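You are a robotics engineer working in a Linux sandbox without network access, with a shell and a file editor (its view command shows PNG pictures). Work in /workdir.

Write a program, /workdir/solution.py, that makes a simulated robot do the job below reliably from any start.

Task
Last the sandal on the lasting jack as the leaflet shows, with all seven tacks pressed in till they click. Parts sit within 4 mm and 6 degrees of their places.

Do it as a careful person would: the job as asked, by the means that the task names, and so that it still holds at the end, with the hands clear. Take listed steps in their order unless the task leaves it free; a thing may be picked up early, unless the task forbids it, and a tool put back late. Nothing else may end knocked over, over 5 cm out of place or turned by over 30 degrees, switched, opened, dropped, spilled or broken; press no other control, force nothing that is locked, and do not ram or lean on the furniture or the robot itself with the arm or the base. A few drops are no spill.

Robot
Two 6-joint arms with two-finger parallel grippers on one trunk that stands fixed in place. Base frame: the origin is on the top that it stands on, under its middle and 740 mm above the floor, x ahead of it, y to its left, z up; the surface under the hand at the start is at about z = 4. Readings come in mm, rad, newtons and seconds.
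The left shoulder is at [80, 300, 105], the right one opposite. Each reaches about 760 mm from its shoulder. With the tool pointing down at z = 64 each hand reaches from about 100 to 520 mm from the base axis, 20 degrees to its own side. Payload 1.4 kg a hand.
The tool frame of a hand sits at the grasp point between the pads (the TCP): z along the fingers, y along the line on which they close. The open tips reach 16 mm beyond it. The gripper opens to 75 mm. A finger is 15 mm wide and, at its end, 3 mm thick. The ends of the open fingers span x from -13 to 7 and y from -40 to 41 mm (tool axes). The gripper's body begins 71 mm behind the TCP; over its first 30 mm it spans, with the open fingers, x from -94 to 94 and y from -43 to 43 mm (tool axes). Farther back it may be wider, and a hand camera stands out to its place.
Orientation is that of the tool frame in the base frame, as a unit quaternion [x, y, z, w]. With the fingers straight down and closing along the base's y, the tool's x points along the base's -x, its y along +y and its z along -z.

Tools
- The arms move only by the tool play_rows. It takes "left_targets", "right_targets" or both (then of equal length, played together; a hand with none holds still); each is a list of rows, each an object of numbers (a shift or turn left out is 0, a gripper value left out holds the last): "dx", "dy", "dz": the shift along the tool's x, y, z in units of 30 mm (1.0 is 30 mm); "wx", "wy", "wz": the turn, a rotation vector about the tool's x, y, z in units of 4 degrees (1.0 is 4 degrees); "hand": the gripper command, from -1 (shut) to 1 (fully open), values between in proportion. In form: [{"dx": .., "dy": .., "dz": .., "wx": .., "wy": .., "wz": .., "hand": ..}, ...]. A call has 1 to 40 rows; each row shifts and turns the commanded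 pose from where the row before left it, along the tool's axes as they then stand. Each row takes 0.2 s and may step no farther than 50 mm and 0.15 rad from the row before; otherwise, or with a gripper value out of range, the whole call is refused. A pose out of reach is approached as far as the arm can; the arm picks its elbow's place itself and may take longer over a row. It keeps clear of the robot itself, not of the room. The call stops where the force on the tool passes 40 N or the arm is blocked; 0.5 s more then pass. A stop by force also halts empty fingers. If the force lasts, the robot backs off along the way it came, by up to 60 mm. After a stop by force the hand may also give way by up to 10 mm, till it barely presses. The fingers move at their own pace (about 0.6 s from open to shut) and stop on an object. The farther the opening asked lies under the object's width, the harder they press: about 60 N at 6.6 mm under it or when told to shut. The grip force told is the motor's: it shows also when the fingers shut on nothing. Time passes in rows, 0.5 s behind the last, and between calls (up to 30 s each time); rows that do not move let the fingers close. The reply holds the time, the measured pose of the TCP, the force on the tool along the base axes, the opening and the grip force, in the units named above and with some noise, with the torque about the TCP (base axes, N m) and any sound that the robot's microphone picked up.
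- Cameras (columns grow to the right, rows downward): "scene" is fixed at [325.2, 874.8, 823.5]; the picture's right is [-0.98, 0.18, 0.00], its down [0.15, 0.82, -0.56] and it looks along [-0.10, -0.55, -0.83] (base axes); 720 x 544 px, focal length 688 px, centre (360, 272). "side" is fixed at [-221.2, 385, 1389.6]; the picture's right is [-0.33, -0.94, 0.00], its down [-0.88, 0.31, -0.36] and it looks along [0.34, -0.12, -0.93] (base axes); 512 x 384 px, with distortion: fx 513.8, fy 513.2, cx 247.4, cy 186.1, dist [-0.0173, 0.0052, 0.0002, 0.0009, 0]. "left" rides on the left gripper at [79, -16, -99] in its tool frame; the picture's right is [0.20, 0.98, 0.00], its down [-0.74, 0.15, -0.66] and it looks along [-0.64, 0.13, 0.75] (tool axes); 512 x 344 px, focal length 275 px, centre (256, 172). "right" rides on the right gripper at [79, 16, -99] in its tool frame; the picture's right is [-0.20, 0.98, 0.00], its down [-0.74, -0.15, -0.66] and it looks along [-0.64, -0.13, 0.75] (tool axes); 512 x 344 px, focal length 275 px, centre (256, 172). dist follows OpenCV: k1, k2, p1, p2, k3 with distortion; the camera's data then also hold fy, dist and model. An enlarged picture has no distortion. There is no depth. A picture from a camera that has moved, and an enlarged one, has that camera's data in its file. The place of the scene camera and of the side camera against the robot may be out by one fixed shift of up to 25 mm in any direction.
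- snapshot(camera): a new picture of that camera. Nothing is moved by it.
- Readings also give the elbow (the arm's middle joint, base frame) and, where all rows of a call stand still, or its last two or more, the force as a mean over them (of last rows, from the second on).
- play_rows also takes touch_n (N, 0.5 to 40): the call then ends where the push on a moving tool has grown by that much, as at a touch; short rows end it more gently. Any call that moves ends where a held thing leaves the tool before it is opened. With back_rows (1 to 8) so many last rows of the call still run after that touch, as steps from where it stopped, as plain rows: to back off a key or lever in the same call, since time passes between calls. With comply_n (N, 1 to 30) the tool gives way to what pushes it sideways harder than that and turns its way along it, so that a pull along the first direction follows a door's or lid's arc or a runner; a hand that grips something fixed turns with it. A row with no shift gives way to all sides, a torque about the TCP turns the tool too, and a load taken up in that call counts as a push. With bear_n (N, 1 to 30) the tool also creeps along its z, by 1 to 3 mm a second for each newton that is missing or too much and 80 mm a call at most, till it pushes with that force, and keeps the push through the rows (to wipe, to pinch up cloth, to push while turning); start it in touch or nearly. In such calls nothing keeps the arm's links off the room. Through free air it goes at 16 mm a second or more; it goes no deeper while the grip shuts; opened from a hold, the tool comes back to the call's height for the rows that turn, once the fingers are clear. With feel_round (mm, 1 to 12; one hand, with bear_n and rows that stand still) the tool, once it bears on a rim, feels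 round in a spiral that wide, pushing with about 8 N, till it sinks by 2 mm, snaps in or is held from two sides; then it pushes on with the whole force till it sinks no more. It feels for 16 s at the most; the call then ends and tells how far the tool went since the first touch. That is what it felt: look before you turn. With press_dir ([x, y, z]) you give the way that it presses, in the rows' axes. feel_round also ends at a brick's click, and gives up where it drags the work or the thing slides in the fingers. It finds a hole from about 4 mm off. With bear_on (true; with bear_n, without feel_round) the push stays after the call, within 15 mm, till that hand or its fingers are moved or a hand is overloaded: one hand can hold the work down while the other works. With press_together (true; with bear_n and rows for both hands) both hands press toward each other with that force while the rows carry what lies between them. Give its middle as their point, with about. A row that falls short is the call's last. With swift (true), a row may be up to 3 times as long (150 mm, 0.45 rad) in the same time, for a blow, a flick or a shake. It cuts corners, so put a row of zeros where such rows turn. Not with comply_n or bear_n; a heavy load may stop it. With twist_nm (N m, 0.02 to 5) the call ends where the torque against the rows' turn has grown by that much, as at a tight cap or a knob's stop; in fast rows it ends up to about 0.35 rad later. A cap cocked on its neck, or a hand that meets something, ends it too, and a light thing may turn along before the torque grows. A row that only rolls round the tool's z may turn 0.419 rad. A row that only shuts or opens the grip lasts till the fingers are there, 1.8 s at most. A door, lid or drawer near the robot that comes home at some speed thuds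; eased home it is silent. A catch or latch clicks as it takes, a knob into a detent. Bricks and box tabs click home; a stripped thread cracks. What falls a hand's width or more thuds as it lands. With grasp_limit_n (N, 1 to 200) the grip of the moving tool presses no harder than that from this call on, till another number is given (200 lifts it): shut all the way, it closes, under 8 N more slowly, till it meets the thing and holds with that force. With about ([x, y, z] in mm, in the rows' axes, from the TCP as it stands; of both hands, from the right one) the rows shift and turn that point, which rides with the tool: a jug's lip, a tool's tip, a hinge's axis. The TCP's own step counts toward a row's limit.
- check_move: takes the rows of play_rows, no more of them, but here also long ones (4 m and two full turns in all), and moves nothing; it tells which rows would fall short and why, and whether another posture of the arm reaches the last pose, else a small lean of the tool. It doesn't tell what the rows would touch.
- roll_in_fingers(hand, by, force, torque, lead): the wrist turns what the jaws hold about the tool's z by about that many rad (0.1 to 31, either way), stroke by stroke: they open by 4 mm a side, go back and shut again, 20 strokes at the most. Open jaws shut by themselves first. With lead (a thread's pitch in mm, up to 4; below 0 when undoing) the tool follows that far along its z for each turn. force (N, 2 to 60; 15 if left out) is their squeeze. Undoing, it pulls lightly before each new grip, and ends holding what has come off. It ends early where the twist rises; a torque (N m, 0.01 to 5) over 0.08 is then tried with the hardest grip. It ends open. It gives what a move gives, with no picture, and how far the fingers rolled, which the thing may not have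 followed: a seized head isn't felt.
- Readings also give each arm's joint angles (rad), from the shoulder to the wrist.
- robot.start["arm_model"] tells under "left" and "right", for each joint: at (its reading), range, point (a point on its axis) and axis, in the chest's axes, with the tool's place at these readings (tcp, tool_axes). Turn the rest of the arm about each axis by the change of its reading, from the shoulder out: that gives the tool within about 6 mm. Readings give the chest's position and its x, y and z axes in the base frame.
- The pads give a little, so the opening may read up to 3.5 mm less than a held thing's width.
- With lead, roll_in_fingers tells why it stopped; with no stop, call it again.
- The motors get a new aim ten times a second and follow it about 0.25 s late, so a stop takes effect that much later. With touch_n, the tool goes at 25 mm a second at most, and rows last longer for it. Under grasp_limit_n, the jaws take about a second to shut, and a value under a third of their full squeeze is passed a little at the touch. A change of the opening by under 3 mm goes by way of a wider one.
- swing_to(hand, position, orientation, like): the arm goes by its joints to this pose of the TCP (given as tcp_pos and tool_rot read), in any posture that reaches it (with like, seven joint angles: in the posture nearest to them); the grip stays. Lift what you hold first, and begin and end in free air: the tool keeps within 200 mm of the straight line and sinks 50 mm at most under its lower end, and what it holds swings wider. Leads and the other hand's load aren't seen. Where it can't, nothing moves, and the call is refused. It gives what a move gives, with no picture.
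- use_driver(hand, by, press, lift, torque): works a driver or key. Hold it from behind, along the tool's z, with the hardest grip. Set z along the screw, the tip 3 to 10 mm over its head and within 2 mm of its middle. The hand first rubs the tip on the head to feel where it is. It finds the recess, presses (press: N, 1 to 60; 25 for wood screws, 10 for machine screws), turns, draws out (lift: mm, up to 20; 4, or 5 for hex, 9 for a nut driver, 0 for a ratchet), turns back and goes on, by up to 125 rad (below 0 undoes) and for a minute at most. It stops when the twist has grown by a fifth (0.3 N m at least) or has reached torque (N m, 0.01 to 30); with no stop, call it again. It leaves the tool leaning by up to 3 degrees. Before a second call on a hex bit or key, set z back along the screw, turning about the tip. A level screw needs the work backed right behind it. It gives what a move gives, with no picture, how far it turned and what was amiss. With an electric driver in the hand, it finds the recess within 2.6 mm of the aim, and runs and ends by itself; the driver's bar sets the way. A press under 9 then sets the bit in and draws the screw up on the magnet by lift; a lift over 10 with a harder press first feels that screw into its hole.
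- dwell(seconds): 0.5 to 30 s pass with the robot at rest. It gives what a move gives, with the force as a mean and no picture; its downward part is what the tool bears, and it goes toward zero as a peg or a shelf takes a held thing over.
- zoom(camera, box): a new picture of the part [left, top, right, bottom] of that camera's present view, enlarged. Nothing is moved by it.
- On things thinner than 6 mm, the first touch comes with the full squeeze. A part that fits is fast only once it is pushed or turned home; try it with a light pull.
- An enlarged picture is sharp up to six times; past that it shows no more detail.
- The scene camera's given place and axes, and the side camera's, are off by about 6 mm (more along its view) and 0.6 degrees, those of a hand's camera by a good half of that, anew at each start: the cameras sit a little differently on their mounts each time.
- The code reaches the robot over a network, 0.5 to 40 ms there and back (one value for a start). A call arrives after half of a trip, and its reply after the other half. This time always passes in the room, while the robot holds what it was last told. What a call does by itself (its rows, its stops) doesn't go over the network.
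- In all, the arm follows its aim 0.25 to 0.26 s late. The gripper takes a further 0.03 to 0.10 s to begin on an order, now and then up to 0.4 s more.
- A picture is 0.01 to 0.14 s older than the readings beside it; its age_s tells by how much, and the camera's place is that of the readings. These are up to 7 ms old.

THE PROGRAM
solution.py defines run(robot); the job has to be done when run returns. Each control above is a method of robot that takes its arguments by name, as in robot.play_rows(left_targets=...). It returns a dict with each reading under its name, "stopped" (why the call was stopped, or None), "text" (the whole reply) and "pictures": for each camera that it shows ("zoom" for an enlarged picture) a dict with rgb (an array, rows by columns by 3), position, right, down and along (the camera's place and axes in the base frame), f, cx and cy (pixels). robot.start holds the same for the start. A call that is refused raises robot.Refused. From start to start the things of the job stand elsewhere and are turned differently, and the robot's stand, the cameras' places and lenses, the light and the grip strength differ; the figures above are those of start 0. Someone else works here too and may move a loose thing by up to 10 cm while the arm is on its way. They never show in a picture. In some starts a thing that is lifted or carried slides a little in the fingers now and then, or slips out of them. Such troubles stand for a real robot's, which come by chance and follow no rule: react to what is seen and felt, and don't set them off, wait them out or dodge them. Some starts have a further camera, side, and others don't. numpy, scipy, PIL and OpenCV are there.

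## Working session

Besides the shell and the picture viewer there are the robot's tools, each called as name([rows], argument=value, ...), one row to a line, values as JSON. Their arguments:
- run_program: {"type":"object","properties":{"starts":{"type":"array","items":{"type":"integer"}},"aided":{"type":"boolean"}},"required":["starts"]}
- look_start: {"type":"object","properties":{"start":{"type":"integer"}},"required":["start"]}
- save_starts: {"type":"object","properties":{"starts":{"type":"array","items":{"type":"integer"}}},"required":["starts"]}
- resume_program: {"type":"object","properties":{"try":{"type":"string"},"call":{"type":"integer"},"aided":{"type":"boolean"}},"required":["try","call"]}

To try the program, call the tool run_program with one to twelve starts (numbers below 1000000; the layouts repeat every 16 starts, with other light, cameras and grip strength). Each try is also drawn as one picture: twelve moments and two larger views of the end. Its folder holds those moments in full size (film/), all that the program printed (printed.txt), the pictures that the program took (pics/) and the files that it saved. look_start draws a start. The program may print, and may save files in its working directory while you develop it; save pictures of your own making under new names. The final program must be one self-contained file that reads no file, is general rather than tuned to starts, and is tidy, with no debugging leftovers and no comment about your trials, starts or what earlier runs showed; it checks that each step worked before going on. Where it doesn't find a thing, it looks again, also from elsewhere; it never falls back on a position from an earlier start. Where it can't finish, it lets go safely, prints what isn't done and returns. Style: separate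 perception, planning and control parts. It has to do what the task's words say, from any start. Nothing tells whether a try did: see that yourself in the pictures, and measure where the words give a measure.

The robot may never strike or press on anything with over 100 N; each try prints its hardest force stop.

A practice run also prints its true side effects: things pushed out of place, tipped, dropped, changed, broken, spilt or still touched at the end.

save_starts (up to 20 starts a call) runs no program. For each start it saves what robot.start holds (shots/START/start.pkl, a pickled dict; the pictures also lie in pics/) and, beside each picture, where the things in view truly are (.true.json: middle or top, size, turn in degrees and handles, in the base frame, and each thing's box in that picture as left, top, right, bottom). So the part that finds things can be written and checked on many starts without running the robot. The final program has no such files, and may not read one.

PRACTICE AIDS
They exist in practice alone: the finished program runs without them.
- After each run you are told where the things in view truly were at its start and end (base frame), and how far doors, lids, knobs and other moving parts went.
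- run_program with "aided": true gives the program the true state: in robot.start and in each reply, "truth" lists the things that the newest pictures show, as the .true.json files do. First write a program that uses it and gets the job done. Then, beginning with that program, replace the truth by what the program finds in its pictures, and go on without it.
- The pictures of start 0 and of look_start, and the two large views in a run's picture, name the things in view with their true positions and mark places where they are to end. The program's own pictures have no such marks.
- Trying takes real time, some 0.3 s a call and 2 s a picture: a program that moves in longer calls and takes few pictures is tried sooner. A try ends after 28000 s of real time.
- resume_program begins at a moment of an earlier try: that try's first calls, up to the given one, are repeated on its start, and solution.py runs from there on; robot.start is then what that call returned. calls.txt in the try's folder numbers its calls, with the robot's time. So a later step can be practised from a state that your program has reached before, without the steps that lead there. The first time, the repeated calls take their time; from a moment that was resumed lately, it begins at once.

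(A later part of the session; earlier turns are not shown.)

```bash
cd /workdir && cat src/g_hands.py src/c2_fit.py
```

```text
# ======================================================================
# Control: taking things up, changing the hold, and bringing them to their places
# ======================================================================

class Handling(Lookout):
    def refit(self, thing, views, reach):
        """Updates the pose of a thing that is not in the hand which took the pictures."""
        leaning = all(abs(np.dot(rest[2, :3], thing.pose[2, :3])) < 0.995 for rest in thing.part.rests) and thing.part is not TACK
        tilt = 0.06 if leaning else 0.015
        fit = fit_shape(thing.part.mesh, thing.pose, views, reach, (8, 8, 2.5, tilt, tilt, 0.15), self.scene.blockers(thing))
        say("  refit", thing.part.name, round(fit.support, 2), round(fit.seen, 2), (thing.part.middle(fit.pose) - thing.middle).round(1), dpose(thing.pose, fit.pose))  #D
        draw("refit", views[-1], [(thing.part.mesh, fit.pose)])  #D
        if fit.support < 0.45 or fit.seen < min(0.15, 6 / thing.part.radius) or shade(thing.part, fit.pose, views[-1]) < -0.3:
            return False
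        thing.pose = fit.pose
        return True

    def seek_again(self, thing):
        """Looks for a thing around where it was."""
        self.views = []
        fit = self.examine(thing.part, thing.middle, [thing.pose], [thing])
        twin = any(t.part is thing.part and np.linalg.norm(t.middle - t.part.middle(fit.pose)) < 9 for t in self.scene.lying([thing]))
        if fit.merit > 0.68 and not twin:
            thing.pose = fit.pose
        else:
            self.scene.lose(thing)

    def feel_in_hand(self, arm, views, reach):
        """Updates the pose of the held thing in the fingers. Returns False if the pictures show that it is not there."""
        part = arm.held.part
        turns = np.array([0.04, 0.12, 0.04]) * (0.001 if part is TACK else 1)
        fit = fit_shape(part.mesh, arm.in_hand, views, reach, (3, 0.7, 3, *turns), self.scene.blockers(arm.held), arm.name)
        say("  in hand", part.name, round(fit.support, 2), round(fit.seen, 2), dpose(arm.in_hand @ pose(inv(arm.in_hand)[:3, 3]), fit.pose @ pose(inv(arm.in_hand)[:3, 3])))  #D
        draw("inhand", views[-1], [(part.mesh, views[-1].hand.tool @ fit.pose)])  #D
        if fit.seen < 0.12 or fit.support < 0.4:
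            return fit.seen < 0.12
        sight = unit(part.middle(fit.pose) - arm.calibration.mount()[:3, 3]) * (part is TACK)      # too small to tell its distance
        arm.hold(arm.held, shifted(fit.pose, sight * np.dot(sight, part.middle(arm.in_hand) - part.middle(fit.pose))))
        return True

    def size_up(self, thing, work, earlier=()):
        """Brings the open hand over a thing, or after an earlier look nearer to it, and measures it. Returns all the views."""
        arm, (back, reach) = work.arm, (16, 3) if earlier else (45, 8)
        before = thing.pose = thing.pose if earlier else work.way[-1]
        tool = shifted(thing.pose @ work.grasp.pose, -back * work.direction)
        if earlier:
            arm.move([tool])
        else:
            self.reach(arm, tool, work.opening)
        views = [*earlier, arm.look(apply(thing.pose, thing.part.corners), reach + 4)]
        if not self.refit(thing, views, reach):
            arm.back_out(14)
            self.seek_again(thing)
            thing.missed += [work.grasp.pose] * int(np.linalg.norm(thing.middle - thing.part.middle(before)) < 8)
            raise Trouble(f"the {thing.part.name} is not where it was")
        if thing.part is TACK:
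            thing.pose = spun_like(thing.pose, before)
        return views

    def close_on(self, thing, work, views=None):
        """Brings the open hand to a thing, by sight, and shuts it. Returns whether the fingers hold something."""
        arm, grasp = work.arm, work.grasp
        self.size_up(thing, work, views or self.size_up(thing, work))
        tool = thing.pose @ grasp.pose
        touching = grasp.touching and (thing.part is not INSOLE_PART or thing.lowest < 6)
        above = shifted(tool, -2.5 * touching * work.direction)
        arm.move([above], 7, free=False)
        arm.settle(above, within=0.8, along=0.7 * work.direction, tries=4, free=False)
        if touching:
            arm.touch_down(work.direction, 2.5)
        arm.grip(0, 60 if thing.part is LAST or thing.part is TACK and 5 < grasp.width < 20 else 25)
        self.views = []
        in_hand = inv(arm.pose) @ thing.pose
        say("  shut", thing.part.name, arm.opening, _STATE["reply"][arm.name + "_gripper_force"], "for", round(grasp.width, 1), dpose(tool, arm.pose))  #D
        arm.grasp = grasp
        arm.hold(thing, squeezed(in_hand, inv(grasp.pose)))
        return grasp.width - 5.5 < arm.opening < grasp.width * 1.1 + 3

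    def take(self, thing, goal, waiting=()):
        """Takes a thing up, after what hinders that. It is planned anew if the robot or a close look speaks against it."""
        waiting = [*waiting, thing]
        while other := hindrance(self.scene, thing, waiting):
            self.set_aside(other, waiting)
            waiting.append(other)
        for _ in range(14):
            work = plan_pick(self.scene, thing, goal)
            if work is None:
                break
            arm, tool = work.arm, work.way[-1] @ work.grasp.pose
            self.make_way(arm)
            if arm.may_reach(tool, work.opening):
                say("PICK", thing.part.name, arm.name, "width %.1f open %.1f cost %.2f+%.2f" % (work.grasp.width, work.opening, work.cost, work.grasp.cost), tool[:3, 2])  #D
                views = self.size_up(thing, work)
                as_planned = np.less(gap(tool, thing.pose @ work.grasp.pose), (2.5, 0.06)).all()
                if as_planned or pick_site(self.scene, thing).work(arm, work.grasp):
                    return self.pick(thing, work, views)
        self.seek_again(thing)
        raise Trouble(f"no hand can get at the {thing.part.name}")

    def pick(self, thing, work, views):
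        arm = work.arm
        if self.close_on(thing, work, views):
            start = arm.pose
            arm.move([shifted(start, T[:3, 3] - work.way[-1][:3, 3]) for T in work.way[-2::-1]], 10)
            arm.trail = []
            if self.feel_in_hand(arm, [arm.look(apply(thing.pose, thing.part.corners))], 4):
                return
            arm.move([shifted(start, 2 * Z)], 10, free=False)
        thing.missed.append(work.grasp.pose)
        self.let_go(arm, work)
        self.seek_again(thing)
        raise Trouble(f"the {thing.part.name} is not held as it should be")

    def let_go(self, arm, work):
        """Opens the hand and draws it back."""
        arm.hold(None)
        with contextlib.suppress(Stopped):
            arm.relax()
        arm.grip(work.opening)
        arm.trail = [plan_retreat(self.scene, arm, work.direction)]
        arm.back_out(12)

    def lay_down(self, work):
        arm, thing = work.arm, work.arm.held
        say("LAY", thing.part.name, work.way[-1][:3, 3])  #D
        self.reach(arm, work.way[0] @ inv(arm.in_hand))
        tool = work.way[-1] @ inv(arm.in_hand)
        arm.move([shifted(tool, (4 - min(tip_height(tool, work.grasp.width), 0)) * Z)], 10)
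        arm.touch_down(-Z, 4)
        self.let_go(arm, work)
        thing.pose, self.views = work.way[-1], []
        if not self.refit(thing, [arm.look(apply(thing.pose, thing.part.corners), 12)], 8):
            self.seek_again(thing)
        if thing not in self.scene.things:
            raise Trouble(f"the {thing.part.name} is lost")

    def set_aside(self, thing, waiting=()):
        """Lays a thing down on a free part of the bench."""
        say("SET ASIDE", thing.part.name)  #D
        if thing in self.scene.lying():
            self.take(thing, None, waiting)
        work = plan_laying_down(self.scene, next(arm for arm in self.arms if arm.held is thing))
        if work is None:
            raise Trouble(f"there is no room to lay the {thing.part.name} down")
        self.lay_down(work)

    def recover(self, afresh):
        """Draws the hands back into free air and checks what they hold. To start afresh, they lay it down."""
        for arm in self.arms:
            arm.back_out()
        for arm in self.arms:
            thing = arm.held
            if thing and arm.opening < arm.grasp.width - 7:
                say("LOST", thing.part.name)  #D
                arm.hold(None)
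                self.scene.lose(thing)
                self.views = []
            elif thing and (not self.feel_in_hand(arm, [arm.look(apply(thing.pose, thing.part.corners), 15)], 8) or afresh):
                self.set_aside(thing)

    def hand_over(self, giver, T, goal):
        """Holds the thing up in the pose T, and has the other hand take it with a grasp that works at the goal."""
        thing, taker = giver.held, giver.partner
        say("HAND OVER", thing.part.name, T[:3, 3])  #D
        self.reach(giver, T @ inv(giver.in_hand))
        site = handover_site(self.scene, thing.part, thing.pose, giver, giver.q, giver.grasp, self.scene.hard_clouds([thing]))
        plan = plan_direct([taker], site, goal)
        if plan is None:
            raise Trouble(f"the {taker.name} hand cannot get at the {thing.part.name}")
        if not self.close_on(thing, plan[1]):
            self.let_go(taker, plan[1])
            giver.hold(thing, giver.in_hand)
            raise Trouble(f"the {taker.name} hand has missed the {thing.part.name}")
        self.let_go(giver, Work(giver, giver.grasp, None, thing.pose[:3, :3] @ giver.grasp.approach, giver.grasp.width + 12, 0))
        self.park(giver)
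        self.feel_in_hand(taker, [taker.look(apply(thing.pose, thing.part.corners))], 5)

    def fetch(self, thing, goal):
        """Gets a thing into a hand, with a hold that works at the goal. Returns the work to be done there."""
        for _ in range(7):
            if thing not in self.scene.things:
                raise Trouble(f"the {thing.part.name} is lost")
            arm = next((arm for arm in self.arms if arm.held is thing), None)
            if arm is None:
                self.take(thing, goal)
                continue
            hold = present_hold(arm)
            work = goal.work(arm, hold.grasp) or goal.eased(1.8).work(arm, hold.grasp)
            if any(arm.thudded for arm in self.arms):
                raise Trouble("something has fallen")
            if work:
                return work
            change = plan_change_of_hold(self.scene, thing, [hold], goal)
            if change is None:
                self.set_aside(thing)
            elif isinstance(change[2], Work):
                self.lay_down(change[2])
            else:
                self.hand_over(arm, change[2], goal)
        raise Trouble(f"no hold on the {thing.part.name} suits its place")


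# ======================================================================
# Perception: fitting a shape's edges to pictures
# ======================================================================

def tones(view, blur):
    """Brightness and two hue channels, scaled so that shadows count less than changes of colour."""
    blur = 2 ** round(math.log2(max(blur, 0.7) / 0.7)) * 0.7
    if blur not in view.cache:
        rgb = cv2.GaussianBlur(view.rgb.astype(np.float32), (0, 0), blur)
        r, g, b = cv2.split(rgb)
        total = r + g + b + 60
        view.cache[blur] = cv2.merge([np.sqrt(total) * 5, (r - g) * 420 / total, (r + g - 2 * b) * 170 / total])
    return view.cache[blur]


def covered(points, triangles, slack):
    """Which points lie behind one of the triangles; all in the camera's frame."""
    triangles = triangles[(triangles[:, :, 2] > 5).all(1)]
    if not len(triangles) or not len(points):
        return np.zeros(len(points), bool)
    flat, corners = points[:, :2] / points[:, 2:], triangles[..., :2] / triangles[..., 2:]
    volume = np.linalg.det(triangles)
    near = ((corners.max(1) > flat.min(0)) & (corners.min(1) < flat.max(0))).all(1) & (volume < -1e-3)
    shares = points.astype(np.float32) @ np.linalg.inv(triangles[near]).transpose(2, 1, 0).astype(np.float32)
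    within = shares.min(0) > 1e-5
    return (within & (shares.sum(0) > 1 + slack / points[:, 2:])).any(1)


class Outline:
    """Points along those edges of a posed shape that a view shows, a margin (mm) clear of the hands and their loads."""

    def __init__(self, mesh, T, view, blockers=(), spacing=5.0, own_hand=False, margin=0.0):
        to_camera = inv(view.pose) @ T
        eye = inv(to_camera)[:3, 3]
        ends, sides, crease = mesh.edges
        facing = np.einsum("eki,ei->ek", sides, unit(eye - mesh.points[ends[:, 0]]))
        rim = (facing[:, 0] > 0) != (facing[:, 1] > 0)
        corners = apply(to_camera, mesh.points)
        use = (rim | crease & (facing.min(1) > 0.12)) & (corners[ends, 2] > 10).all(1)
        ends, rim, outward = ends[use], rim[use], sides[use].sum(1)
        pixels = view.f * corners[ends, :2] / corners[ends, 2:]
        run = pixels[:, 1] - pixels[:, 0]
        reach = np.cumsum(np.r_[0, np.linalg.norm(run, axis=1)])
        marks = np.arange(spacing / 2, reach[-1], spacing)
        edge = np.searchsorted(reach, marks) - 1
        share = ((marks - reach[edge]) / (reach[edge + 1] - reach[edge]))[:, None]
        c = corners[ends[edge, 0]] * (1 - share) + corners[ends[edge, 1]] * share
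        normals = unit(run[edge] @ np.array([[0, -1], [1, 0]]))
        beyond = c + 0.1 * outward[edge] @ to_camera[:3, :3].T
        normals *= np.where(((beyond[:, :2] / beyond[:, 2:] - c[:, :2] / c[:, 2:]) * normals).sum(1) < 0, -1, 1)[:, None]
        pixels = view.f * c[:, :2] / c[:, 2:] + view.centre
        keep = np.ones(len(c), bool)
        keep[covered(c, corners[mesh.faces], 0.6)] = False
        self.possible = int(keep.sum())
        keep &= view.inside(pixels, 2)
        hands = [] if own_hand else view.blockers()
        for (other, where), clear in [(posed, 0) for posed in blockers] + [(posed, margin) for posed in hands]:
            if other is not mesh:
                triangles = apply(inv(view.pose) @ where, other.points)[other.faces]
                for aside in {0, -clear, clear}:
                    keep[keep] = ~covered(c[keep] + aside * np.pad(normals[keep], ((0, 0), (0, 1))), triangles, 1.0)
        self.ends, self.share, self.rim = ends[edge][keep], share[keep], rim[edge][keep]
        self.pixels, self.normals, self.depth = pixels[keep], normals[keep], c[keep, 2]
        self.points = self.on(mesh)

    def on(self, mesh):
        return mesh.points[self.ends[:, 0]] * (1 - self.share) + mesh.points[self.ends[:, 1]] * self.share

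    def profiles(self, view, reach):
        """Offsets along the normals, and how strong an edge of the picture is at each (0 to 1, at peaks only)."""
        step = max(0.5, reach / 12)
        offsets = np.arange(-round(reach / step) - 2, round(reach / step) + 3) * step
        image, along = tones(view, step), self.normals @ np.array([[0, 1], [-1, 0]])
        line = self.pixels[:, None] + offsets[:, None] * self.normals[:, None]
        strip = sum(cv2.remap(image, (line + k * max(step, 1.2) * along[:, None]).astype(np.float32), None,
                              cv2.INTER_LINEAR, borderMode=cv2.BORDER_REPLICATE) for k in (-1, 0, 1)) / 3
        slope = np.linalg.norm(strip[:, 2:] - strip[:, :-2], axis=2) * max(step, 1.0) ** 0.7 / step
        left, middle, right = slope[:, :-2], slope[:, 1:-1], slope[:, 2:]
        peak = (middle >= left) & (middle > right)
        where = offsets[2:-2] + step * np.where(peak, 0.5 * (left - right) / np.minimum(left - 2 * middle + right, -1e-6), 0)
        strength = middle ** 2 / (middle ** 2 + 5.0 ** 2) * (middle / (slope.max(1, keepdims=True) + 1e-6)) ** 0.7
        return where, strength * peak


def pull_to_edges(where, strength, moved, sigma):
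    """For outline points that have moved so far: the distance to their edges, and a weight."""
    apart = moved[:, None] - where
    odds = strength * np.exp(-0.5 * (apart / sigma) ** 2)
    total = odds.sum(1)
    return (odds * apart).sum(1) / (total + 1e-9), total / (total + 0.12), odds.max(1)


class Fit:
    """A shape's pose, the share of its outline that the pictures confirm, and how many whole outlines they show."""

    def __init__(self, T, support=0.0, seen=0.0):
        self.pose, self.support, self.seen, self.merit = T, support, seen, support


class Body:
    """A shape to be fitted. sigma tells how far it may stray from its pose, along and about the base axes.

    For a shape in a hand (the holder is the arm's name), the pose and the axes are those of the tool frame.
    Stale views are those taken before it last moved.
    """

    def __init__(self, mesh, T, sigma, holder=None, stale=()):
        self.mesh, self.pose, self.sigma, self.holder, self.stale = mesh, T, np.array(sigma, float), holder, stale
        self.centre = (mesh.points.min(0) + mesh.points.max(0)) / 2

    def frame(self, view):
        return view.hand_of(self.holder).tool if self.holder else np.eye(4)

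    def scale(self, view):
        return view.f / max(np.linalg.norm(apply(self.frame(view) @ self.pose, self.centre) - view.pose[:3, 3]), 30)

    def strays(self, T):
        """How far a pose strays, in sigmas, and how that changes with a twist of the pose."""
        R = T[:3, :3]
        stray = np.r_[apply(T, self.centre) - apply(self.pose, self.centre), rotvec(R @ self.pose[:3, :3].T)]
        return stray / self.sigma, np.block([[R, R @ np.cross(self.centre, np.eye(3))], [np.zeros((3, 3)), R]]) / self.sigma[:, None]


def fit_shapes(bodies, views, reach, blockers=(), samples=260, own_hand=False, offsets=None):
    """Moves shapes by up to about reach (mm) till their edges lie on those of the pictures.

    The result holds for the arm as it stood in the last view; at the other stands, the arms may have been a little off.
    If offsets are given (a pose for each stand), the fit starts from them and brings them up to date.
    """
    poses, own, datum = [body.pose for body in bodies], 6 * len(bodies), views[-1].hand
    pivot = pose(apply(bodies[0].frame(views[-1]) @ poses[0], bodies[0].centre))
    holders = [body.holder for body in bodies if body.holder]
    hands = {hand.stand: hand for view in views[::-1] for hand in [view.hand] + [view.hand_of(name) for name in holders]}
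    stands, slips = list(hands), np.zeros((len(hands), 6))
    looseness = [min(0.5 + gap(hand.tool, datum.tool)[0] / 200, 1) if hand.name == datum.name else 1.9 if offsets is None else 4
                 for hand in hands.values()]
    stiffness = 1 / np.outer([1e-3] + looseness[1:], [0.6] * 3 + [0.12 * DEG] * 3).ravel() ** 2
    for k, stand in enumerate(stands):
        if k and stand in (offsets or ()):
            offset = inv(pivot) @ offsets[stand] @ pivot
            slips[k] = np.r_[offset[:3, 3], rotvec(offset)]

    def slipped(n, view):
        """The stands that bear on where a view shows a body, each with its sign."""
        holding = [(stands.index(view.hand_of(bodies[n].holder).stand), 1)] if bodies[n].holder else []
        return [(stands.index(view.stand), -1)] + holding

    def placed(n, view):
        return pivot @ twist(sum(sign * slips[k] for k, sign in slipped(n, view))) @ inv(pivot) @ bodies[n].frame(view) @ poses[n]

    floor, fits = 2.5 / max(body.scale(view) for body in bodies for view in views), [Fit(T) for T in poses]
    for level in np.geomspace(max(reach, floor), floor, int(math.log(max(reach / floor, 1)) / 0.6) + 2):
        found = []
        for n, body, view in [(n, body, view) for n, body in enumerate(bodies) for view in views if view not in body.stale]:
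            others = [(other.mesh, placed(m, view)) for m, other in enumerate(bodies) if not other.holder and view not in other.stale]
            spacing = max(2.5, min(np.ptp(body.mesh.points, axis=0).max() * body.scale(view), 500) * 5 / samples)
            outline = Outline(body.mesh, placed(n, view), view, list(blockers) + others, spacing, own_hand, 0 if body.holder else level)
            if len(outline.points) > 3:
                pixels = max(level * body.scale(view), 2.5)
                found.append((n, view, outline, pixels) + outline.profiles(view, pixels * 1.3))
        for narrow in (0.55, 0.42, 0.32):
            H, pull = np.diag(np.r_[np.zeros(own), stiffness]), np.r_[np.zeros(own), stiffness * slips.ravel()]
            tally = np.zeros((len(bodies), 3))
            for n, view, outline, pixels, where, strength in found:
                T = placed(n, view)
                c = apply(inv(view.pose) @ T, outline.points)
                flat = c[:, :2] / c[:, 2:]
                moved = ((view.f * flat + view.centre - outline.pixels) * outline.normals).sum(1)
                miss, weight, best = pull_to_edges(where, strength, moved, narrow * pixels)
                push = view.f / c[:, 2:] * np.c_[outline.normals, -(outline.normals * flat).sum(1)] @ view.pose[:3, :3].T
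                J = np.zeros((len(c), len(H)))
                J[:, 6 * n:6 * n + 6] = np.c_[push @ T[:3, :3], np.cross(outline.points, push @ T[:3, :3])]
                for k, sign in slipped(n, view):
                    J[:, own + 6 * k:own + 6 * k + 6] += sign * np.c_[push, np.cross(apply(inv(pivot) @ T, outline.points), push)]
                weighted = J.T * weight / (narrow * pixels * 1.5) ** 2
                H, pull = H + weighted @ J, pull + weighted @ miss
                tally[n] += np.minimum(best * 2, 1).sum(), len(c), len(c) / outline.possible
            for n, body in enumerate(bodies):
                stray, J = body.strays(poses[n])
                H[6 * n:6 * n + 6, 6 * n:6 * n + 6] += J.T @ J
                pull[6 * n:6 * n + 6] += J.T @ stray
            steps = -np.linalg.solve(H, pull).reshape(-1, 6)
            poses, slips = [T @ twist(step) for T, step in zip(poses, steps)], slips + steps[len(bodies):]
            fits = [Fit(T, good / max(count, 1), seen) for T, (good, count, seen) in zip(poses, tally)]
    if offsets is not None:
        offsets.update({stand: pivot @ twist(slip) @ inv(pivot) for stand, slip in zip(stands, slips)})
    for n, fit in enumerate(fits):  #D
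        fit.slips = {s: v.round(1)[:3].tolist() for s, v in zip(stands, slips)}  #D
        fit.drawn = {view: placed(n, view) for view in views}  #D
    return fits


def fit_shape(mesh, T, views, reach, sigma, blockers=(), holder=None, **options):
    return fit_shapes([Body(mesh, T, sigma, holder)], views, reach, blockers, **options)[0]
```

```bash
cd /workdir && sed -n 1,330p src/d2_transfer.py
```

```text
# ======================================================================
# Planning: which hand takes a thing how, and where it changes its hold
# ======================================================================

class Thing:
    def __init__(self, part, T, placed=False):
        self.part, self.pose, self.placed = part, T, placed
        self.missed = []    # the poses of the grasps that have failed on it

    @property
    def middle(self):
        return self.part.middle(self.pose)

    @property
    def lowest(self):
        return apply(self.pose, self.part.corners)[:, 2].min()

    @property
    def cloud(self):
        return apply(self.pose, self.part.cloud)

    @property
    def light(self):
        """Whether a finger may brush it."""
        return not self.placed and self.part is not LAST

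    def lies_on(self, other):
        """Whether it lies on a larger thing, or leans on it."""
        points, under = self.cloud[::3], other.cloud
        away, nearest = cKDTree(under).query(points, distance_upper_bound=4)
        near = np.isfinite(away)
        raised = self.middle[2] > other.lowest or self.part in (VAMP, BAND)
        return self.part.radius < other.part.radius and raised and near.any() and (points[near, 2] - under[nearest[near], 2]).max() > 0


def tack_place(hole):
    return pose([*hole, TAB_TOP if hole[1] else INSOLE])


class Scene:
    """What is known of the bench."""

    def __init__(self, arms):
        self.arms, self.jack, self.things, self.lost = arms, None, [], []
        self.trunk = robot_shape(arms)
        self.robot = [(self.trunk.surface(9), 5.0)]

    def thing(self, part):
        return next((t for t in self.things if t.part is part), None)

    def loose(self, part):
        return [t for t in self.things if t.part is part and not t.placed]

    def lose(self, thing):
        self.things.remove(thing)
        self.lost.append(thing)

    def tack_at(self, hole):
        """The tack that stands in a hole."""
        place = self.thing(LAST).pose @ tack_place(hole)
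        return next((t for t in self.lying() if t.part is TACK and t.pose[2, 2] > 0.95 and gap(t.pose, place)[0] < 8), None)

    def with_only(self, things):
        scene = copy.copy(self)
        scene.things = list(things)
        return scene

    def assembly(self, without=()):
        """The last with all that is on it, as one shape in the last's frame."""
        last = self.thing(LAST)
        return joined([t.part.mesh.moved(inv(last.pose) @ t.pose) for t in self.things if t.placed and t not in without])

    def base_for(self, thing):
        """The shape that a thing is put on, and its pose."""
        return (JACK, self.jack) if thing.part is LAST else (self.assembly([thing]), self.thing(LAST).pose)

    def move_assembly(self, T):
        change = T @ inv(self.thing(LAST).pose)
        for thing in self.things:
            if thing.placed:
                thing.pose = change @ thing.pose

    def missing(self, part):
        return (sum(map(len, HOLES.values())) if part is TACK else 1) - sum(t.part is part for t in self.things)

    def find(self, part, views, count, rejected, everywhere=False, on_sole=False):
        """Fits for parts that are not yet known. Grey parts are told from grey furniture only when asked."""
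        ignored = [(LEAFLET, self.jack)] + [(NEXT_TABLES, self.jack)] * (part is not LAST)
        if part in GREY_PARTS and not everywhere:
            ignored += [(JACK, self.jack), (self.trunk, pose())]
        return find_parts(part, views, self.jack, [(t.part, t.pose) for t in self.lying()], count, ignored, rejected, on_sole)

    def blockers(self, thing):
        """The posed shapes that may hide some of a thing."""
        near = [t for t in self.lying([thing]) if np.linalg.norm(t.middle - thing.middle) < t.part.radius + thing.part.radius + 20]
        return [(BENCH, self.jack)] + [(t.part.mesh, t.pose) for t in near]

    def footprints(self):
        furniture = [apply(self.jack, points) for points, _ in furniture_clouds()[:3]]
        return np.concatenate(furniture + [self.robot[0][0]] + [t.cloud for t in self.lying()])

    def lying(self, without=()):
        held = [arm.held for arm in self.arms]
        return [t for t in self.things if t not in without and t not in held]

    def hard_clouds(self, without=(), close=False):
        """What a hand must not touch. Unless it works close to the sandal, it gives that a wide berth."""
        things = [(t.cloud, 2.0 if not t.placed else 0.4 if close else 9.0) for t in self.lying(without) if not t.light]
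        return self.robot + [(apply(self.jack, points), slack) for points, slack in furniture_clouds()] + things

    def soft_clouds(self, without=()):
        return [(t.cloud, 1.0) for t in self.lying(without) if t.light]

    def around(self, arm, without=()):
        """All that this arm must keep clear of on its way."""
        other = arm.partner
        clouds = arm_clouds(other, other.q, other.opening)
        if other.held and other.held not in without:
            clouds.append((other.held.cloud, 1.0))
        if self.jack is None:
            unknown = box([0, 1], [-700, 700], [0, 500]).moved(pose([490, 0, 0], rot(Y * 30 * DEG)))
            return Obstacles(clouds + self.robot + [(unknown.surface(25), 10.0)], floor=100.0)
        return Obstacles(clouds + self.hard_clouds(without) + self.soft_clouds(without))


@functools.lru_cache(None)
def part_obstacles(part):
    return Obstacles([(part.cloud, 0.0)], floor=-1e4)


@functools.lru_cache(None)
def usable_grasps(part):
    """The grasps in which the closing fingers meet only what they are to hold, centred on it and with its true width."""
    grasps = []
    for grasp in part.grasps:
        x, y, z = apply(inv(grasp.pose), part.cloud).T
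        rear, front, inner = (np.interp(-z, -FINGER_SECTIONS[:, 0], FINGER_SECTIONS[:, k]) for k in (1, 2, 3))
        between = (z < FINGERTIP) & (x > rear) & (x < front) & (np.abs(y) < grasp.width / 2 + 14)
        if between.any():
            low, high = (y + inner)[between].min(), (y - inner)[between].max()
            if high - low < min(grasp.width * 1.3 + 4, OPEN - 10):
                extra = min(abs(high - low - grasp.width) * 0.1, 0.6)
                grasps.append(grasp._replace(pose=grasp.pose @ pose(Y * (low + high) / 2), width=high - low, cost=grasp.cost + extra))
    return grasps


def rough_costs(arm, poses, grasps, floor=0.0):
    """For each pose of a part and each grasp: a cost from the joints' ranges and the floor alone, or infinity."""
    tools = poses[..., None, :, :] @ np.array([g.pose for g in grasps])
    tips = tip_height(tools, np.array([g.width + 8 for g in grasps])) + [2.5 * g.touching for g in grasps]
    body = (tools[..., 2, :3] @ arm.balls[:, :3].T + tools[..., 2, 3:] - arm.balls[:, 3]).min(-1) - 3
    costs, free = np.full(tips.shape, np.inf), np.minimum(tips, body) > floor
    margin = arm.margin(arm.kin.inverse(tools[free]))
    costs[free] = np.where(margin > LEAST_MARGIN, 4 * np.maximum(0.3 - margin, 0), np.inf)
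    return costs


Work = collections.namedtuple("Work", "arm grasp way direction opening cost")
Work.__doc__ = """How a hand works at a site.

The held part goes along the way (poses, from free air to where it rests); the empty hand comes in
along the direction, or leaves against it, with this opening.
"""
BACKINGS = np.array([0, 4, 9, 16, 28, 45.0])


def present_hold(arm):
    return Work(arm, arm.grasp._replace(pose=inv(arm.in_hand), cost=0), None, None, None, 0)


class Site:
    """Where a part lies or is to go: the ways there, of which the least number of poses must be passed."""

    def __init__(self, part, ways, hard, soft=None, least=None, spares=(24, 12), grasps=None, by_sight=False):
        self.part, self.ways, self.hard, self.soft, self.spares, self.by_sight = part, ways, hard, soft, spares, by_sight
        self.least = least or len(ways[0])
        self.grasps = usable_grasps(part) if grasps is None else grasps
        self.known, self.rough = {}, {}

    def eased(self, by):
        return Site(self.part, self.ways, self.hard.eased(by), self.soft, self.least, self.spares, self.grasps)

    def rough_costs(self, arm, grasps):
        ends = np.array([[way[0], way[self.least - 1]] for way in self.ways])
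        return rough_costs(arm, ends, grasps, self.hard.floor).max(1)

    def bounds(self, arm):
        """For each of the grasps, the least that it can cost."""
        if arm not in self.rough:
            self.rough[arm] = self.rough_costs(arm, self.grasps)
        return self.rough[arm].min(0)

    def best(self, arm, k):
        if (arm, k) not in self.known:
            self.bounds(arm)
            self.known[arm, k] = self.work(arm, self.grasps[k], self.rough[arm][:, k])
        return self.known[arm, k]

    def all(self, arms):
        works = [self.best(arm, k) for arm in arms for k in np.flatnonzero(np.isfinite(self.bounds(arm)))]
        return sorted(filter(None, works), key=lambda work: work.cost + work.grasp.cost)

    def least_cost(self, arms):
        least = np.inf
        for bound, a, k in sorted((bound + self.grasps[k].cost, a, k) for a, arm in enumerate(arms) for k, bound in enumerate(self.bounds(arm))):
            work = bound < least and self.best(arms[a], k)
            least = min(least, work.cost + work.grasp.cost) if work else least
        return least

    def work(self, arm, grasp, rough=None):
        """The cheapest way to work here with one grasp, or None."""
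        rough = self.rough_costs(arm, [grasp])[:, 0] if rough is None else rough
        best = None
        for k in np.argsort(rough, kind="stable"):
            if rough[k] >= (best.cost - 0.3 if best else np.inf):
                break
            found = self.along(arm, grasp, self.ways[k], rough[k])
            best = found if found and (not best or found.cost < best.cost) else best
        return best

    def along(self, arm, grasp, way, cost):
        tools = shifted(way @ grasp.pose, -2.5 * grasp.touching * way[:, :3, :3] @ grasp.approach)
        q = arm.kin.inverse(tools)
        count = np.cumprod(arm.margin(q) > LEAST_MARGIN).sum()
        if count < self.least:
            return None
        count = np.cumprod(posture_room(arm, q[:count], grasp.width, self.hard) > 0).sum()
        for n in range(count, self.least - 1, -1):
            found = self.way_in(arm, grasp, way[n - 1], tools[n - 1])
            if found:
                short = 0.02 * np.linalg.norm(way[n - 1, :3, 3] - way[-1, :3, 3])
                return Work(arm, grasp, way[:n], found[1], found[2], cost + short + found[0])
        return None

    def way_in(self, arm, grasp, T, tool):
        """The cost, direction and opening with which the empty hand best gets to the tool pose."""
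        directions, best = [T[:3, :3] @ grasp.approach], None
        directions += [d for d in (tool[:3, 2], -Z) if np.dot(d, directions[0]) < 0.99 and np.dot(d, tool[:3, 2]) > 0.3]
        for (k, direction), spare in itertools.product(enumerate(directions), self.spares):
            opening = min(OPEN, grasp.width + spare)
            cost = 0.1 * k + 0.5 * self.spares.index(spare)
            if best and best[0] <= cost:
                continue
            tools = shifted(tool, -BACKINGS[:, None] * direction)
            q = arm.kin.inverse(tools)
            if arm.margin(q).min() < LEAST_MARGIN:
                continue
            own = part_obstacles(self.part).hand_room(inv(T) @ tools, opening, arm.balls).min()
            room = posture_room(arm, q, opening, self.hard) if own > 0.8 else [-1]
            if min(room) < 0 or room[-1] < 5:
                continue
            guard = guarded_room(arm.kin, q[0], opening)
            if guard < -25:
                continue
            cost += 0.3 * max(3.5 - own, 0) + 0.15 * max(3 - min(room), 0) + 0.1 * max(12 - guard, 0)
            if self.soft:
                brush = min(self.soft.hand_room(tools, opening, arm.balls).min(), self.soft.finger_room(tool, grasp.width))
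                cost += 0.3 * max(2.5 - brush, 0) + 4 * (brush < -0.5) + max(-brush, 0) * 0.5
            if self.by_sight:
                middle = self.part.middle(T)
                rays = unit(carried(tools[3::2], arm.calibration.mount()[None, :3, 3]) - middle) * np.arange(16, 120, 4)[:, None]
                cost += 1.5 * (self.hard.ball_room(middle + rays, 2.0).min(1) < 0).sum()
            if not best or cost < best[0]:
                best = cost, direction, opening
        return best


def lifted(T, heights):
    return shifted(T, np.outer(heights, Z))


def escape(thing, others):
    """The least level shift after which none of the others overhangs a thing, or None."""
    cell, own = 2.5, thing.cloud
    corner = own[:, :2].min(0) - 8 * cell
    tops = np.zeros((np.ptp(own[:, :2], axis=0) / cell).astype(int) + 17)
    for other in others:
        cells = np.floor((other.cloud[:, :2] - corner) / cell).astype(int)
        near = ((cells >= 0) & (cells < tops.shape)).all(1)
        np.maximum.at(tops, tuple(cells[near].T), other.cloud[near, 2])

    def free(shift):
        return (tops[tuple((((own + shift)[:, :2] - corner) / cell).astype(int).T)] < own[:, 2] + 2).all()

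    if free(0 * Z):
        return 0 * Z
    for far in (4, 8, 13):
        ways = np.array([way for way in compass(12) if free(far * way)])
        if len(ways):
            return (far + 2) * ways[np.argmax(ways @ ways.sum(0))]
    return None


def pick_site(scene, thing):
    """The ways to take a thing up. Where none leaves the usual room around the hand, less will do."""
    part, lowest = thing.part, thing.lowest
    floor = lowest if part.radius < 60 or lowest < 6 else 0.0
    clouds, soft = ([(points[points[:, 2] > floor + 2.5], slack) for points, slack in clouds]
                    for clouds in (scene.hard_clouds([thing], close=lowest > 70), scene.soft_clouds([thing])))
    hard, soft = Obstacles(clouds, floor - 0.01), Obstacles(soft, -1e4)
    aside = [shifted(thing.pose, [70 * d + 30 * Z, 50 * d + 12 * Z, 20 * d + 8 * Z, 0 * Z]) for d in compass(12)]

    def passable(way):
        return not scrapes(part, [blend(a, b, share) for a, b in zip(way[:2], way[1:]) for share in (0, 0.3, 0.6, 1)], hard)

    up, shift = [lifted(thing.pose, (45, 25, 10, 0))], escape(thing, [t for t in scene.lying([thing]) if t.light])
    if part is not LAST and shift is not None and shift.any():
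        up = list(filter(passable, [shifted(thing.pose, [shift + 45 * Z, shift + 20 * Z, shift + 2 * Z, 0 * Z])])) or up
    covered_over = not (part is LAST and thing.pose[2, 2] > 0.98) and scrapes(part, lifted(thing.pose, np.arange(20, 55, 5)), hard, -3)
    for less, sideways in itertools.product((0, 1.7, 3.4, 5), (True,) if covered_over else (False, True)):
        ways = list(filter(passable, aside)) or up if sideways else up
        grasps = [g._replace(cost=g.cost + less + 1.5 * sum(np.less(gap(g.pose, bad), (8, 0.4)).all() for bad in thing.missed))
                  for g in usable_grasps(part)]
        hard = Obstacles([(points, max(slack - less, -1)) for points, slack in clouds], floor - 0.01) if less else hard
        turns = part.turns[::2] if sideways and part is TACK else part.turns
        site = Site(part, [way @ turn for way in ways for turn in turns], hard, soft, spares=(24, 12, 7), grasps=grasps, by_sight=part.radius < 60)
        if np.isfinite(site.least_cost(scene.arms)):
            break
    return site


def push_site(scene, tack):
    return Site(TACK, (tack.pose @ TACK.turns)[:, None], Obstacles(scene.hard_clouds([tack], close=True)), None, 1, (0,), pushing_grasps())


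def pick_cost(scene, thing):
    return pick_site(scene, thing).least_cost(scene.arms)
```

```bash
cd /workdir && sed -n 330,662p src/d2_transfer.py
```

```text
def under_the_work(scene, thing):
    """Whether the sandal on the jack would keep the hands from a thing that lies near."""
    if np.linalg.norm(thing.middle - apply(scene.jack @ LAST_ON_JACK, LAST.centre)) > 200 + thing.part.radius:
        return False
    alone, later = scene.with_only([thing]), scene.with_only([thing])
    for part, place in PLACES.items():
        later.things.append(Thing(part, scene.jack @ LAST_ON_JACK @ place, placed=True))
    return pick_cost(later, thing) > max(pick_cost(alone, thing) + 1.5, 3)


def hindrance(scene, thing, spared):
    """A loose thing, not one of the spared, that lies on a thing or keeps the hands from it."""
    cost = pick_cost(scene, thing)
    for other in scene.lying([thing, *spared]):
        if other.placed or np.linalg.norm(other.middle - thing.middle) > other.part.radius + thing.part.radius + 40:
            continue
        hooked = escape(thing, [other]) is None and escape(other, [thing]) is not None
        if (hooked or other.lies_on(thing)) and np.isfinite(pick_cost(scene, other)):
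            return other
        if cost > 4 and pick_cost(scene.with_only(scene.lying([other])), thing) < cost - 3 and pick_cost(scene, other) < cost - 1:
            return other
    return None


def scrapes(part, poses, obstacles, room=-1.5):
    return obstacles.ball_room(carried(np.array(poses), part.cloud[::4]), 0.0).min() < room


def goal_site(scene, thing, place):
    """The ways onto the jack or the last for a thing whose place is given in the last's frame."""
    part = thing.part
    last = scene.jack @ LAST_ON_JACK if part is LAST else scene.thing(LAST).pose
    hard, least = Obstacles(scene.hard_clouds([thing], close=True)), None
    if part in (VAMP, BAND):
        stops, ways, least = np.array([250, 236, 222, 211, 204, 196]), [], 4
        hard = hard.eased(-1.4)
        for lift in (3, 6, 8):
            way = np.array([pose([x, 0, TAB_TOP + lift + np.interp(x, [210, 236], [0, 2.5])]) for x in stops])
            clear = part_obstacles(LAST).ball_room(carried(way, part.cloud[::3]), 0.0).min(1)
            ways.append(way[:max(np.cumprod(clear > 1.7).sum(), least)])
    elif part is HEEL:
        ways = [shifted(place, [(-32, 0, 9), (-18, 0, 5), (-6, 0, 3), (0, 0, 0)])]
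    else:
        ways = [lifted(place, {LAST: (58, 41, 20, 0), INSOLE_PART: (62, 13, 5.2), SHANK_PART: (28, 10, 0), TACK: (34, 16.5, 2)}[part])]
    spares = (22, 10) if part in (LAST, INSOLE_PART, HEEL) else (12, 7)
    soft = Obstacles(scene.soft_clouds([thing]), -1e4)
    return Site(part, [last @ way @ turn for way in ways for turn in part.turns], hard, soft, least, spares)


def slide_sites(scene, thing, place):
    """Where a strap or the heel piece hangs on the last, and its way from there to its place."""
    part, last = thing.part, scene.thing(LAST).pose
    grasps = None if part is HEEL else tab_grasps(VAMP_RIMS if part is VAMP else BAND_RIMS, SHEET, touching=True)
    along = (inv(last) @ thing.pose)[0, 3] - place[0, 3]
    way = last @ shifted(place, np.outer([1, 0.5, 0], X * along))
    hard = Obstacles(scene.hard_clouds([thing], close=True))
    return [Site(part, [poses], hard, None, least, (14, 8), grasps) for poses, least in ((thing.pose[None], 1), (way, 2))]


def plan_direct(arms, source, goal):
    """The cheapest grasp that works at both sites: (cost, the work at the source, the work at the goal), or None."""
    own = np.array([g.cost for g in source.grasps])
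    bounds = np.array([source.bounds(arm) + goal.bounds(arm) + own + arm.parked * 0.2 for arm in arms])
    best = None
    for a, k in zip(*np.unravel_index(np.argsort(bounds, None), bounds.shape)):
        if bounds[a, k] >= (best[0] - 0.4 if best else np.inf):
            break
        take = source.best(arms[a], k)
        put = take and goal.best(arms[a], k)
        if put and (not best or take.cost + put.cost + own[k] < best[0]):
            best = take.cost + put.cost + own[k], take, put
    return best


def free_spots(scene, thing, count=7):
    """Places on the bench with room for the thing and for fingers around it, and a cost for each."""
    mounted = apply(scene.jack @ LAST_ON_JACK, LAST.sketch)
    unknown = [t.cloud for t in scene.lost if scene.missing(t.part) > 0]
    points = np.concatenate([p for p, _ in scene.hard_clouds([thing]) + scene.soft_clouds([thing])] + [mounted] + unknown)
    tree = cKDTree(points[points[:, 2] < 150][::2, :2], balanced_tree=False)
    grid = apply(scene.jack, [(x, y, 0) for x in range(-280, 340, 12) for y in range(-230, 250, 12)]) * [1, 1, 0]
    room = tree.query(grid[:, :2])[0]
    spare = np.minimum(room, thing.part.radius + 55) - 0.8 * thing.part.radius
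    edge = -np.abs(apply(inv(scene.jack), grid)[:, 0] - 20).clip(min=250) + 250
    cramped = sum(np.maximum(225 - np.linalg.norm(grid - arm.kin.base * [1, 1, 0], axis=1), 0) for arm in scene.arms)
    score, spots = spare + edge - np.linalg.norm(grid - [260, 0, 0], axis=1) * 0.04 - 200 * (grid[:, 0] < 110) - 0.4 * cramped, []
    while len(spots) < count and score.max() > -10:
        k = score.argmax()
        if spare[k] > 8:
            spots.append((grid[k], (max(50 - spare[k], 0) + cramped[k]) * 0.03))
        score[np.linalg.norm(grid - grid[k], axis=1) < 70] = -np.inf
    return spots


def costs_of(works, poses, floor=-0.01):
    """For each pose of the part and each work's arm and grasp: a rough cost, with what the work itself costs."""
    costs = np.zeros((len(poses), len(works)))
    for arm in {work.arm for work in works}:
        own = [k for k, work in enumerate(works) if work.arm is arm]
        costs[:, own] = rough_costs(arm, poses, [works[k].grasp for k in own], floor)
    return costs + [work.cost + work.grasp.cost for work in works]


def plan_relay(scene, thing, holds, finals, drop=0.0):
    """Where to lay the thing down for a new hold: (cost, the first hold, the work of laying it down), or None.

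    With no final holds given, any free place will do. The fingertips may meet the bench so much earlier than the thing.
    """
    part, spots = thing.part, free_spots(scene, thing)
    rests = part.rests[:1] if part in (LAST, TACK) else part.rests[:3]
    choices = [(pose(spot, rot(Z * yaw * DEG)) @ rest, cost) for spot, cost in spots for rest in rests for yaw in range(0, 360, 20)]
    if not choices:
        return None
    poses, extra = np.array([c[0] for c in choices]), np.array([c[1] for c in choices])
    first, second = costs_of(holds, poses, -0.01 - drop), costs_of(finals, poses) if finals else np.zeros((len(poses), 1))
    total = first.min(1) + second.min(1) + extra
    hard, soft = Obstacles(scene.hard_clouds([thing]), -0.01), Obstacles(scene.soft_clouds([thing]), -1e4)
    best = None

    def cheapest(site, works, costs):
        for k in np.argsort(costs)[:4]:
            found = np.isfinite(costs[k]) and site.work(works[k].arm, works[k].grasp)
            if found:
                return works[k].cost + works[k].grasp.cost + found.cost, works[k], found
        return None

    for n in np.argsort(total)[:70]:
        if total[n] >= (best[0] - 0.8 if best else np.inf):
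            break
        if part.radius > 60 and any(scrapes(part, lifted(poses[n], [4]), near, 3.5) for near in (hard, soft)):
            continue
        site = Site(part, [lifted(poses[n], (45, 25, 10, 0))], hard, soft, by_sight=part.radius < 60)
        again = cheapest(site, finals, second[n]) if finals else (0,)
        down = again and cheapest(site.eased(drop), holds, first[n])
        if down and (not best or down[0] + again[0] + extra[n] < best[0]):
            best = down[0] + again[0] + extra[n], down[1], down[2]
    return best


def plan_laying_down(scene, arm):
    """The work of laying what a hand holds on any free place, or None."""
    plans = (plan_relay(scene, arm.held, [present_hold(arm)], None, drop) for drop in (0, 3.5, 8, 16))
    return next((plan[2] for plan in plans if plan), None)


def plan_retreat(scene, arm, direction):
    """The pose to which an open hand draws back: against the direction, unless another way has more room."""
    obstacles, choices = Obstacles(scene.hard_clouds(close=True) + scene.soft_clouds()), []
    for k, (share, way) in enumerate(itertools.product((1, 0.6), (direction, arm.pose[:3, 2], -Z))):
        tools = shifted(arm.pose, -share * BACKINGS[:, None] * way)
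        q = arm.kin.inverse(tools)
        if arm.margin(q[1:]).min() > 0:
            room = posture_room(arm, q, arm.opening, obstacles)
            lack = np.minimum(room[0] + 0.1 * share * BACKINGS, 2.5) - room
            choices.append((max(lack.max(), 1) + 0.1 * k + 1.0 * (way is not direction), tools[-1]))
    return min(choices, key=lambda choice: choice[0], default=(0, arm.pose))[1]


def handover_site(scene, part, T, giver, q, grasp, fixed):
    clouds = arm_clouds(giver, q, grasp.width + 12)
    return Site(part, [T[None]], Obstacles(fixed + clouds), spares=(22, 12))


def plan_handover(scene, thing, holds, finals):
    """Where to hold the thing up for the other hand: (cost, the first hold, the thing's pose), or None."""
    part, rng = thing.part, np.random.default_rng(scene.arms[0].stand)
    turns = Rotation.random(1500, random_state=rng).as_matrix()
    middles = rng.uniform([250, -70, 210], [400, 70, 330], (len(turns), 3))
    poses = np.array([pose(middle - R @ part.centre, R) for middle, R in zip(middles, turns)])
    first, second = costs_of(holds, poses), costs_of(finals, poses)
    pairs = []
    for a, b in itertools.product(range(len(holds)), range(len(finals))):
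        costs = first[:, a] + second[:, b]
        if holds[a].arm is not finals[b].arm and np.isfinite(costs.min()):
            pairs.append((costs.min(), a, b, costs))

    @functools.lru_cache(None)
    def giving(a):
        return Obstacles(hand_clouds(holds[a].arm, holds[a].grasp.pose, holds[a].grasp.width + 12), -1e4)

    fixed = scene.hard_clouds([thing])
    around = Obstacles(fixed + scene.soft_clouds([thing]))
    for _, a, b, costs in sorted(pairs, key=lambda pair: pair[0])[:600]:
        hold, final = holds[a], finals[b]
        if giving(a).hand_room(final.grasp.pose[None], final.grasp.width + 12, final.arm.balls)[0] < 2:
            continue
        for n in np.argsort(costs)[:3]:
            tool = poses[n] @ hold.grasp.pose
            q = hold.arm.kin.inverse(np.array([tool, shifted(tool, -40 * tool[:3, 2])]))
            if not np.isfinite(costs[n]) or hold.arm.margin(q).min() < LEAST_MARGIN:
                continue
            if posture_room(hold.arm, q, hold.grasp.width, around, apply(inv(hold.grasp.pose), part.sketch)).min() < 15:
                continue
            if handover_site(scene, part, poses[n], hold.arm, q[0], hold.grasp, fixed).work(final.arm, final.grasp):
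                return costs[n], hold, poses[n]
    return None


def thinned(works, count=36):
    """The cheapest works, and an even choice of the others."""
    return works if len(works) <= count else works[:8] + works[8::math.ceil((len(works) - 8) / (count - 8))]


def plan_change_of_hold(scene, thing, holds, goal):
    """How to get from one of the holds to one that works at the goal: (cost, hold, work of laying down or pose to hold up)."""
    holds, finals = thinned(holds), thinned(goal.all(scene.arms))
    if not holds or not finals:
        return None
    relay = plan_relay(scene, thing, holds, finals, 3.0 * (thing not in scene.lying()))
    if relay and relay[0] < 7 or thing.part in (TACK, SHANK_PART):
        return relay
    handover = plan_handover(scene, thing, holds, finals)
    return handover if handover and (not relay or handover[0] + 3 < relay[0]) else relay


def plan_pick(scene, thing, goal):
    """How best to take up a thing that is to go to the goal, be it with a change of hold on the way, or only aside."""
    source = pick_site(scene, thing)
    if goal is None:
        holds = thinned(source.all(scene.arms))
        relay = holds and plan_relay(scene, thing, holds, None)
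        return relay[1] if relay else None
    direct = plan_direct(scene.arms, source, goal)
    if direct and direct[0] < 5:
        return direct[1]
    holds = source.all(scene.arms)
    change = plan_change_of_hold(scene, thing, holds, goal)
    if direct and (not change or direct[0] < change[0] + 3):
        return direct[1]
    return change[1] if change else next(iter(holds), None)


def sightlines(arm, middle, outward, distance, rng):
    """The postures in which the camera looks past the fingers at a place, from these directions and distances."""
    def frames(z, y):
        x = unit(np.cross(y, z))
        return np.stack([x, np.cross(z, x), z], -1)

    aim = unit(np.c_[rng.uniform([-0.3, -0.36], [0.3, -0.28], (len(outward), 2)), np.ones(len(outward))])
    cameras = shifted(np.eye(4), middle + outward * distance[:, None])
    cameras[:, :3, :3] = frames(-outward, rng.normal(size=outward.shape)) @ np.swapaxes(frames(aim, Y), 1, 2)
    return arm.kin.inverse(cameras @ inv(arm.calibration.mount()))


def plan_view(scene, arms, middle, radius, earlier=()):
    """An arm and a posture from which its camera sees a place well, and from another side than in earlier views."""
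    rng, count, choices = np.random.default_rng(sum(arm.stand for arm in arms)), 1500, []
    sight = Obstacles([(points[np.linalg.norm(points - middle, axis=1) > radius + 6], 0) for points, _ in scene.hard_clouds()], -1e4)
    for arm in arms:
        outward = unit(rng.normal(size=(count, 3)) * [0.55, 0.55, 0] + Z)
        distance = 170 + 1.4 * radius + rng.uniform(0, 150, count)
        q = sightlines(arm, middle, outward, distance, rng)
        cost = joint_span(q, arm.q) / 500 + distance / 200 + 3 * (1 - outward[:, 2]) + arm.parked * 0.7
        for view in earlier:
            cost += 4 * np.maximum(0.6 - np.linalg.norm(outward - unit(view.pose[:3, 3] - middle), axis=1), 0)
        good = np.flatnonzero(arm.margin(q) > 0.12)
        good = good[np.argsort(cost[good])[:120]]
        rays = middle + outward[good, None] * np.arange(10, 170, 7)[:, None]
        cost[good] += 3 * (sight.ball_room(rays, 0.0).min(1) < min(radius / 2 + 4, 15))
        choices += [(cost[k], arm, q[k]) for k in good]
    around = Obstacles(scene.hard_clouds() + scene.soft_clouds())
    for _, arm, q in sorted(choices, key=lambda choice: choice[0]):
        if posture_room(arm, q[None], OPEN, around)[0] > 14:
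            return arm, q
    return None


def watch_posts(scene, arm, middle, postures, load):
    """Postures, each with a cost, from which an arm can watch a place while the other one works in these postures."""
    rng, count, worker = np.random.default_rng(arm.stand), 6000, arm.partner
    outward = unit(np.c_[rng.normal(size=(count, 2)), 0.1 + np.abs(rng.normal(size=count))])
    distance = rng.uniform(230, 430, count)
    q = sightlines(arm, middle, outward, distance, rng)
    cost = joint_span(q, arm.q) / 900 + distance / 400
    good = np.flatnonzero(arm.margin(q) > 0.12)
    rays = middle + outward[good, None] * distance[good, None, None] * np.linspace(0.1, 1, 16)[:, None]
    apart = np.linalg.norm(rays[:, :, None] - link_balls(worker, postures[0])[0], axis=3) - LINK_RADII
    good = good[apart.min((1, 2), initial=AMPLE) > 15]
    busy = [(points, slack + 20) for posture in postures for points, slack in arm_clouds(worker, posture, worker.opening)]
    busy += [(carried(worker.kin.forward(postures), load).reshape(-1, 3), 25.0)]
    obstacles, chosen = Obstacles(scene.hard_clouds() + scene.soft_clouds() + busy), []
    for k in good[np.argsort(cost[good])]:
        if len(chosen) < 20 and (outward[chosen] @ outward[k] < 0.965).all() and posture_room(arm, q[k][None], OPEN, obstacles)[0] > 14:
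            chosen.append(k)
    return [(q[k], cost[k]) for k in chosen]


def insight(view, shapes, focus, blockers):
    """How much a view tells of where two posed shapes lie against each other near the focus (3 by 3, 1 / mm^2)."""
    scatter = 0.2 ** 2 * np.eye(2)
    for mesh, T in shapes:
        outline = Outline(mesh, T, view, shapes + blockers, 1.5, margin=2.0 * (mesh is shapes[0][0]))
        away = cKDTree(focus).query(apply(T, outline.points))[0]
        weights = 1.5 * outline.depth / view.f / (1 + (away / 25) ** 2) * 250 / np.maximum(outline.depth, 150)
        weights *= mesh is not TACK.mesh or outline.points[:, 2] < -0.5      # only its pin tells where a tack's tip is
        scatter += np.linalg.inv((outline.normals.T * weights) @ outline.normals + 1e-3 * np.eye(2))
    sight = unit(focus.mean(0) - view.pose[:3, 3])
    across = view.pose[:3, :2] - np.outer(sight, sight @ view.pose[:3, :2])
    return across @ np.linalg.inv(scatter) @ across.T


def plan_watch(scene, arm, base, focus, tools, along):
    """One or two postures from which an arm measures what the other one holds against a posed shape.

    The holder goes through these tool poses, and is watched from the last posture at the second of them.
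    Errors along one direction matter less.
    """
    worker, mesh = arm.partner, arm.partner.held.part.mesh
    postures = worker.kin.inverse(tools)
    posts = watch_posts(scene, arm, focus.mean(0), postures, apply(worker.in_hand, worker.held.part.sketch))
    posts += [(arm.q, -0.5)] * (not arm.parked)

    def told(view, k):
        hand = worker.hand._replace(tool=tools[k])
        view.hand, view.beside = (hand, None) if view.hand.name == worker.name else (view.hand, hand)
        return insight(view, [base, (mesh, tools[k] @ worker.in_hand)], focus, [(LEAFLET, scene.jack)])

    def error(information):
        return math.sqrt(np.trace((np.eye(3) - 0.75 * np.outer(along, along)) @ np.linalg.inv(information)))

    own = [told(worker.viewpoint(postures[k]), k) for k in (0, 1)]
    seen = [[told(arm.viewpoint(q), k) for k in (0, 1)] for q, _ in posts]

    def cost(order):
        first, then = own[0] + sum(seen[k][0] for k in order), own[1] + seen[order[-1]][1]
        return error(first + then + np.eye(3) / 16) + 0.3 * error(then + np.eye(3)) + sum(0.03 * (1 + posts[k][1]) for k in order)

    orders = [order for count in (1, 2) for order in itertools.permutations(range(len(posts)), count)]
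    best = min(orders, key=cost, default=())
    say("  watch", len(posts), round(cost(best), 2), [(base[1][:3, :3].T @ unit(arm.viewpoint(posts[k][0]).pose[:3, 3] - focus.mean(0))).round(1).tolist() for k in best], "own", round(error(own[1] + np.eye(3)), 2))  #D
    return [posts[k][0] for k in best]
```

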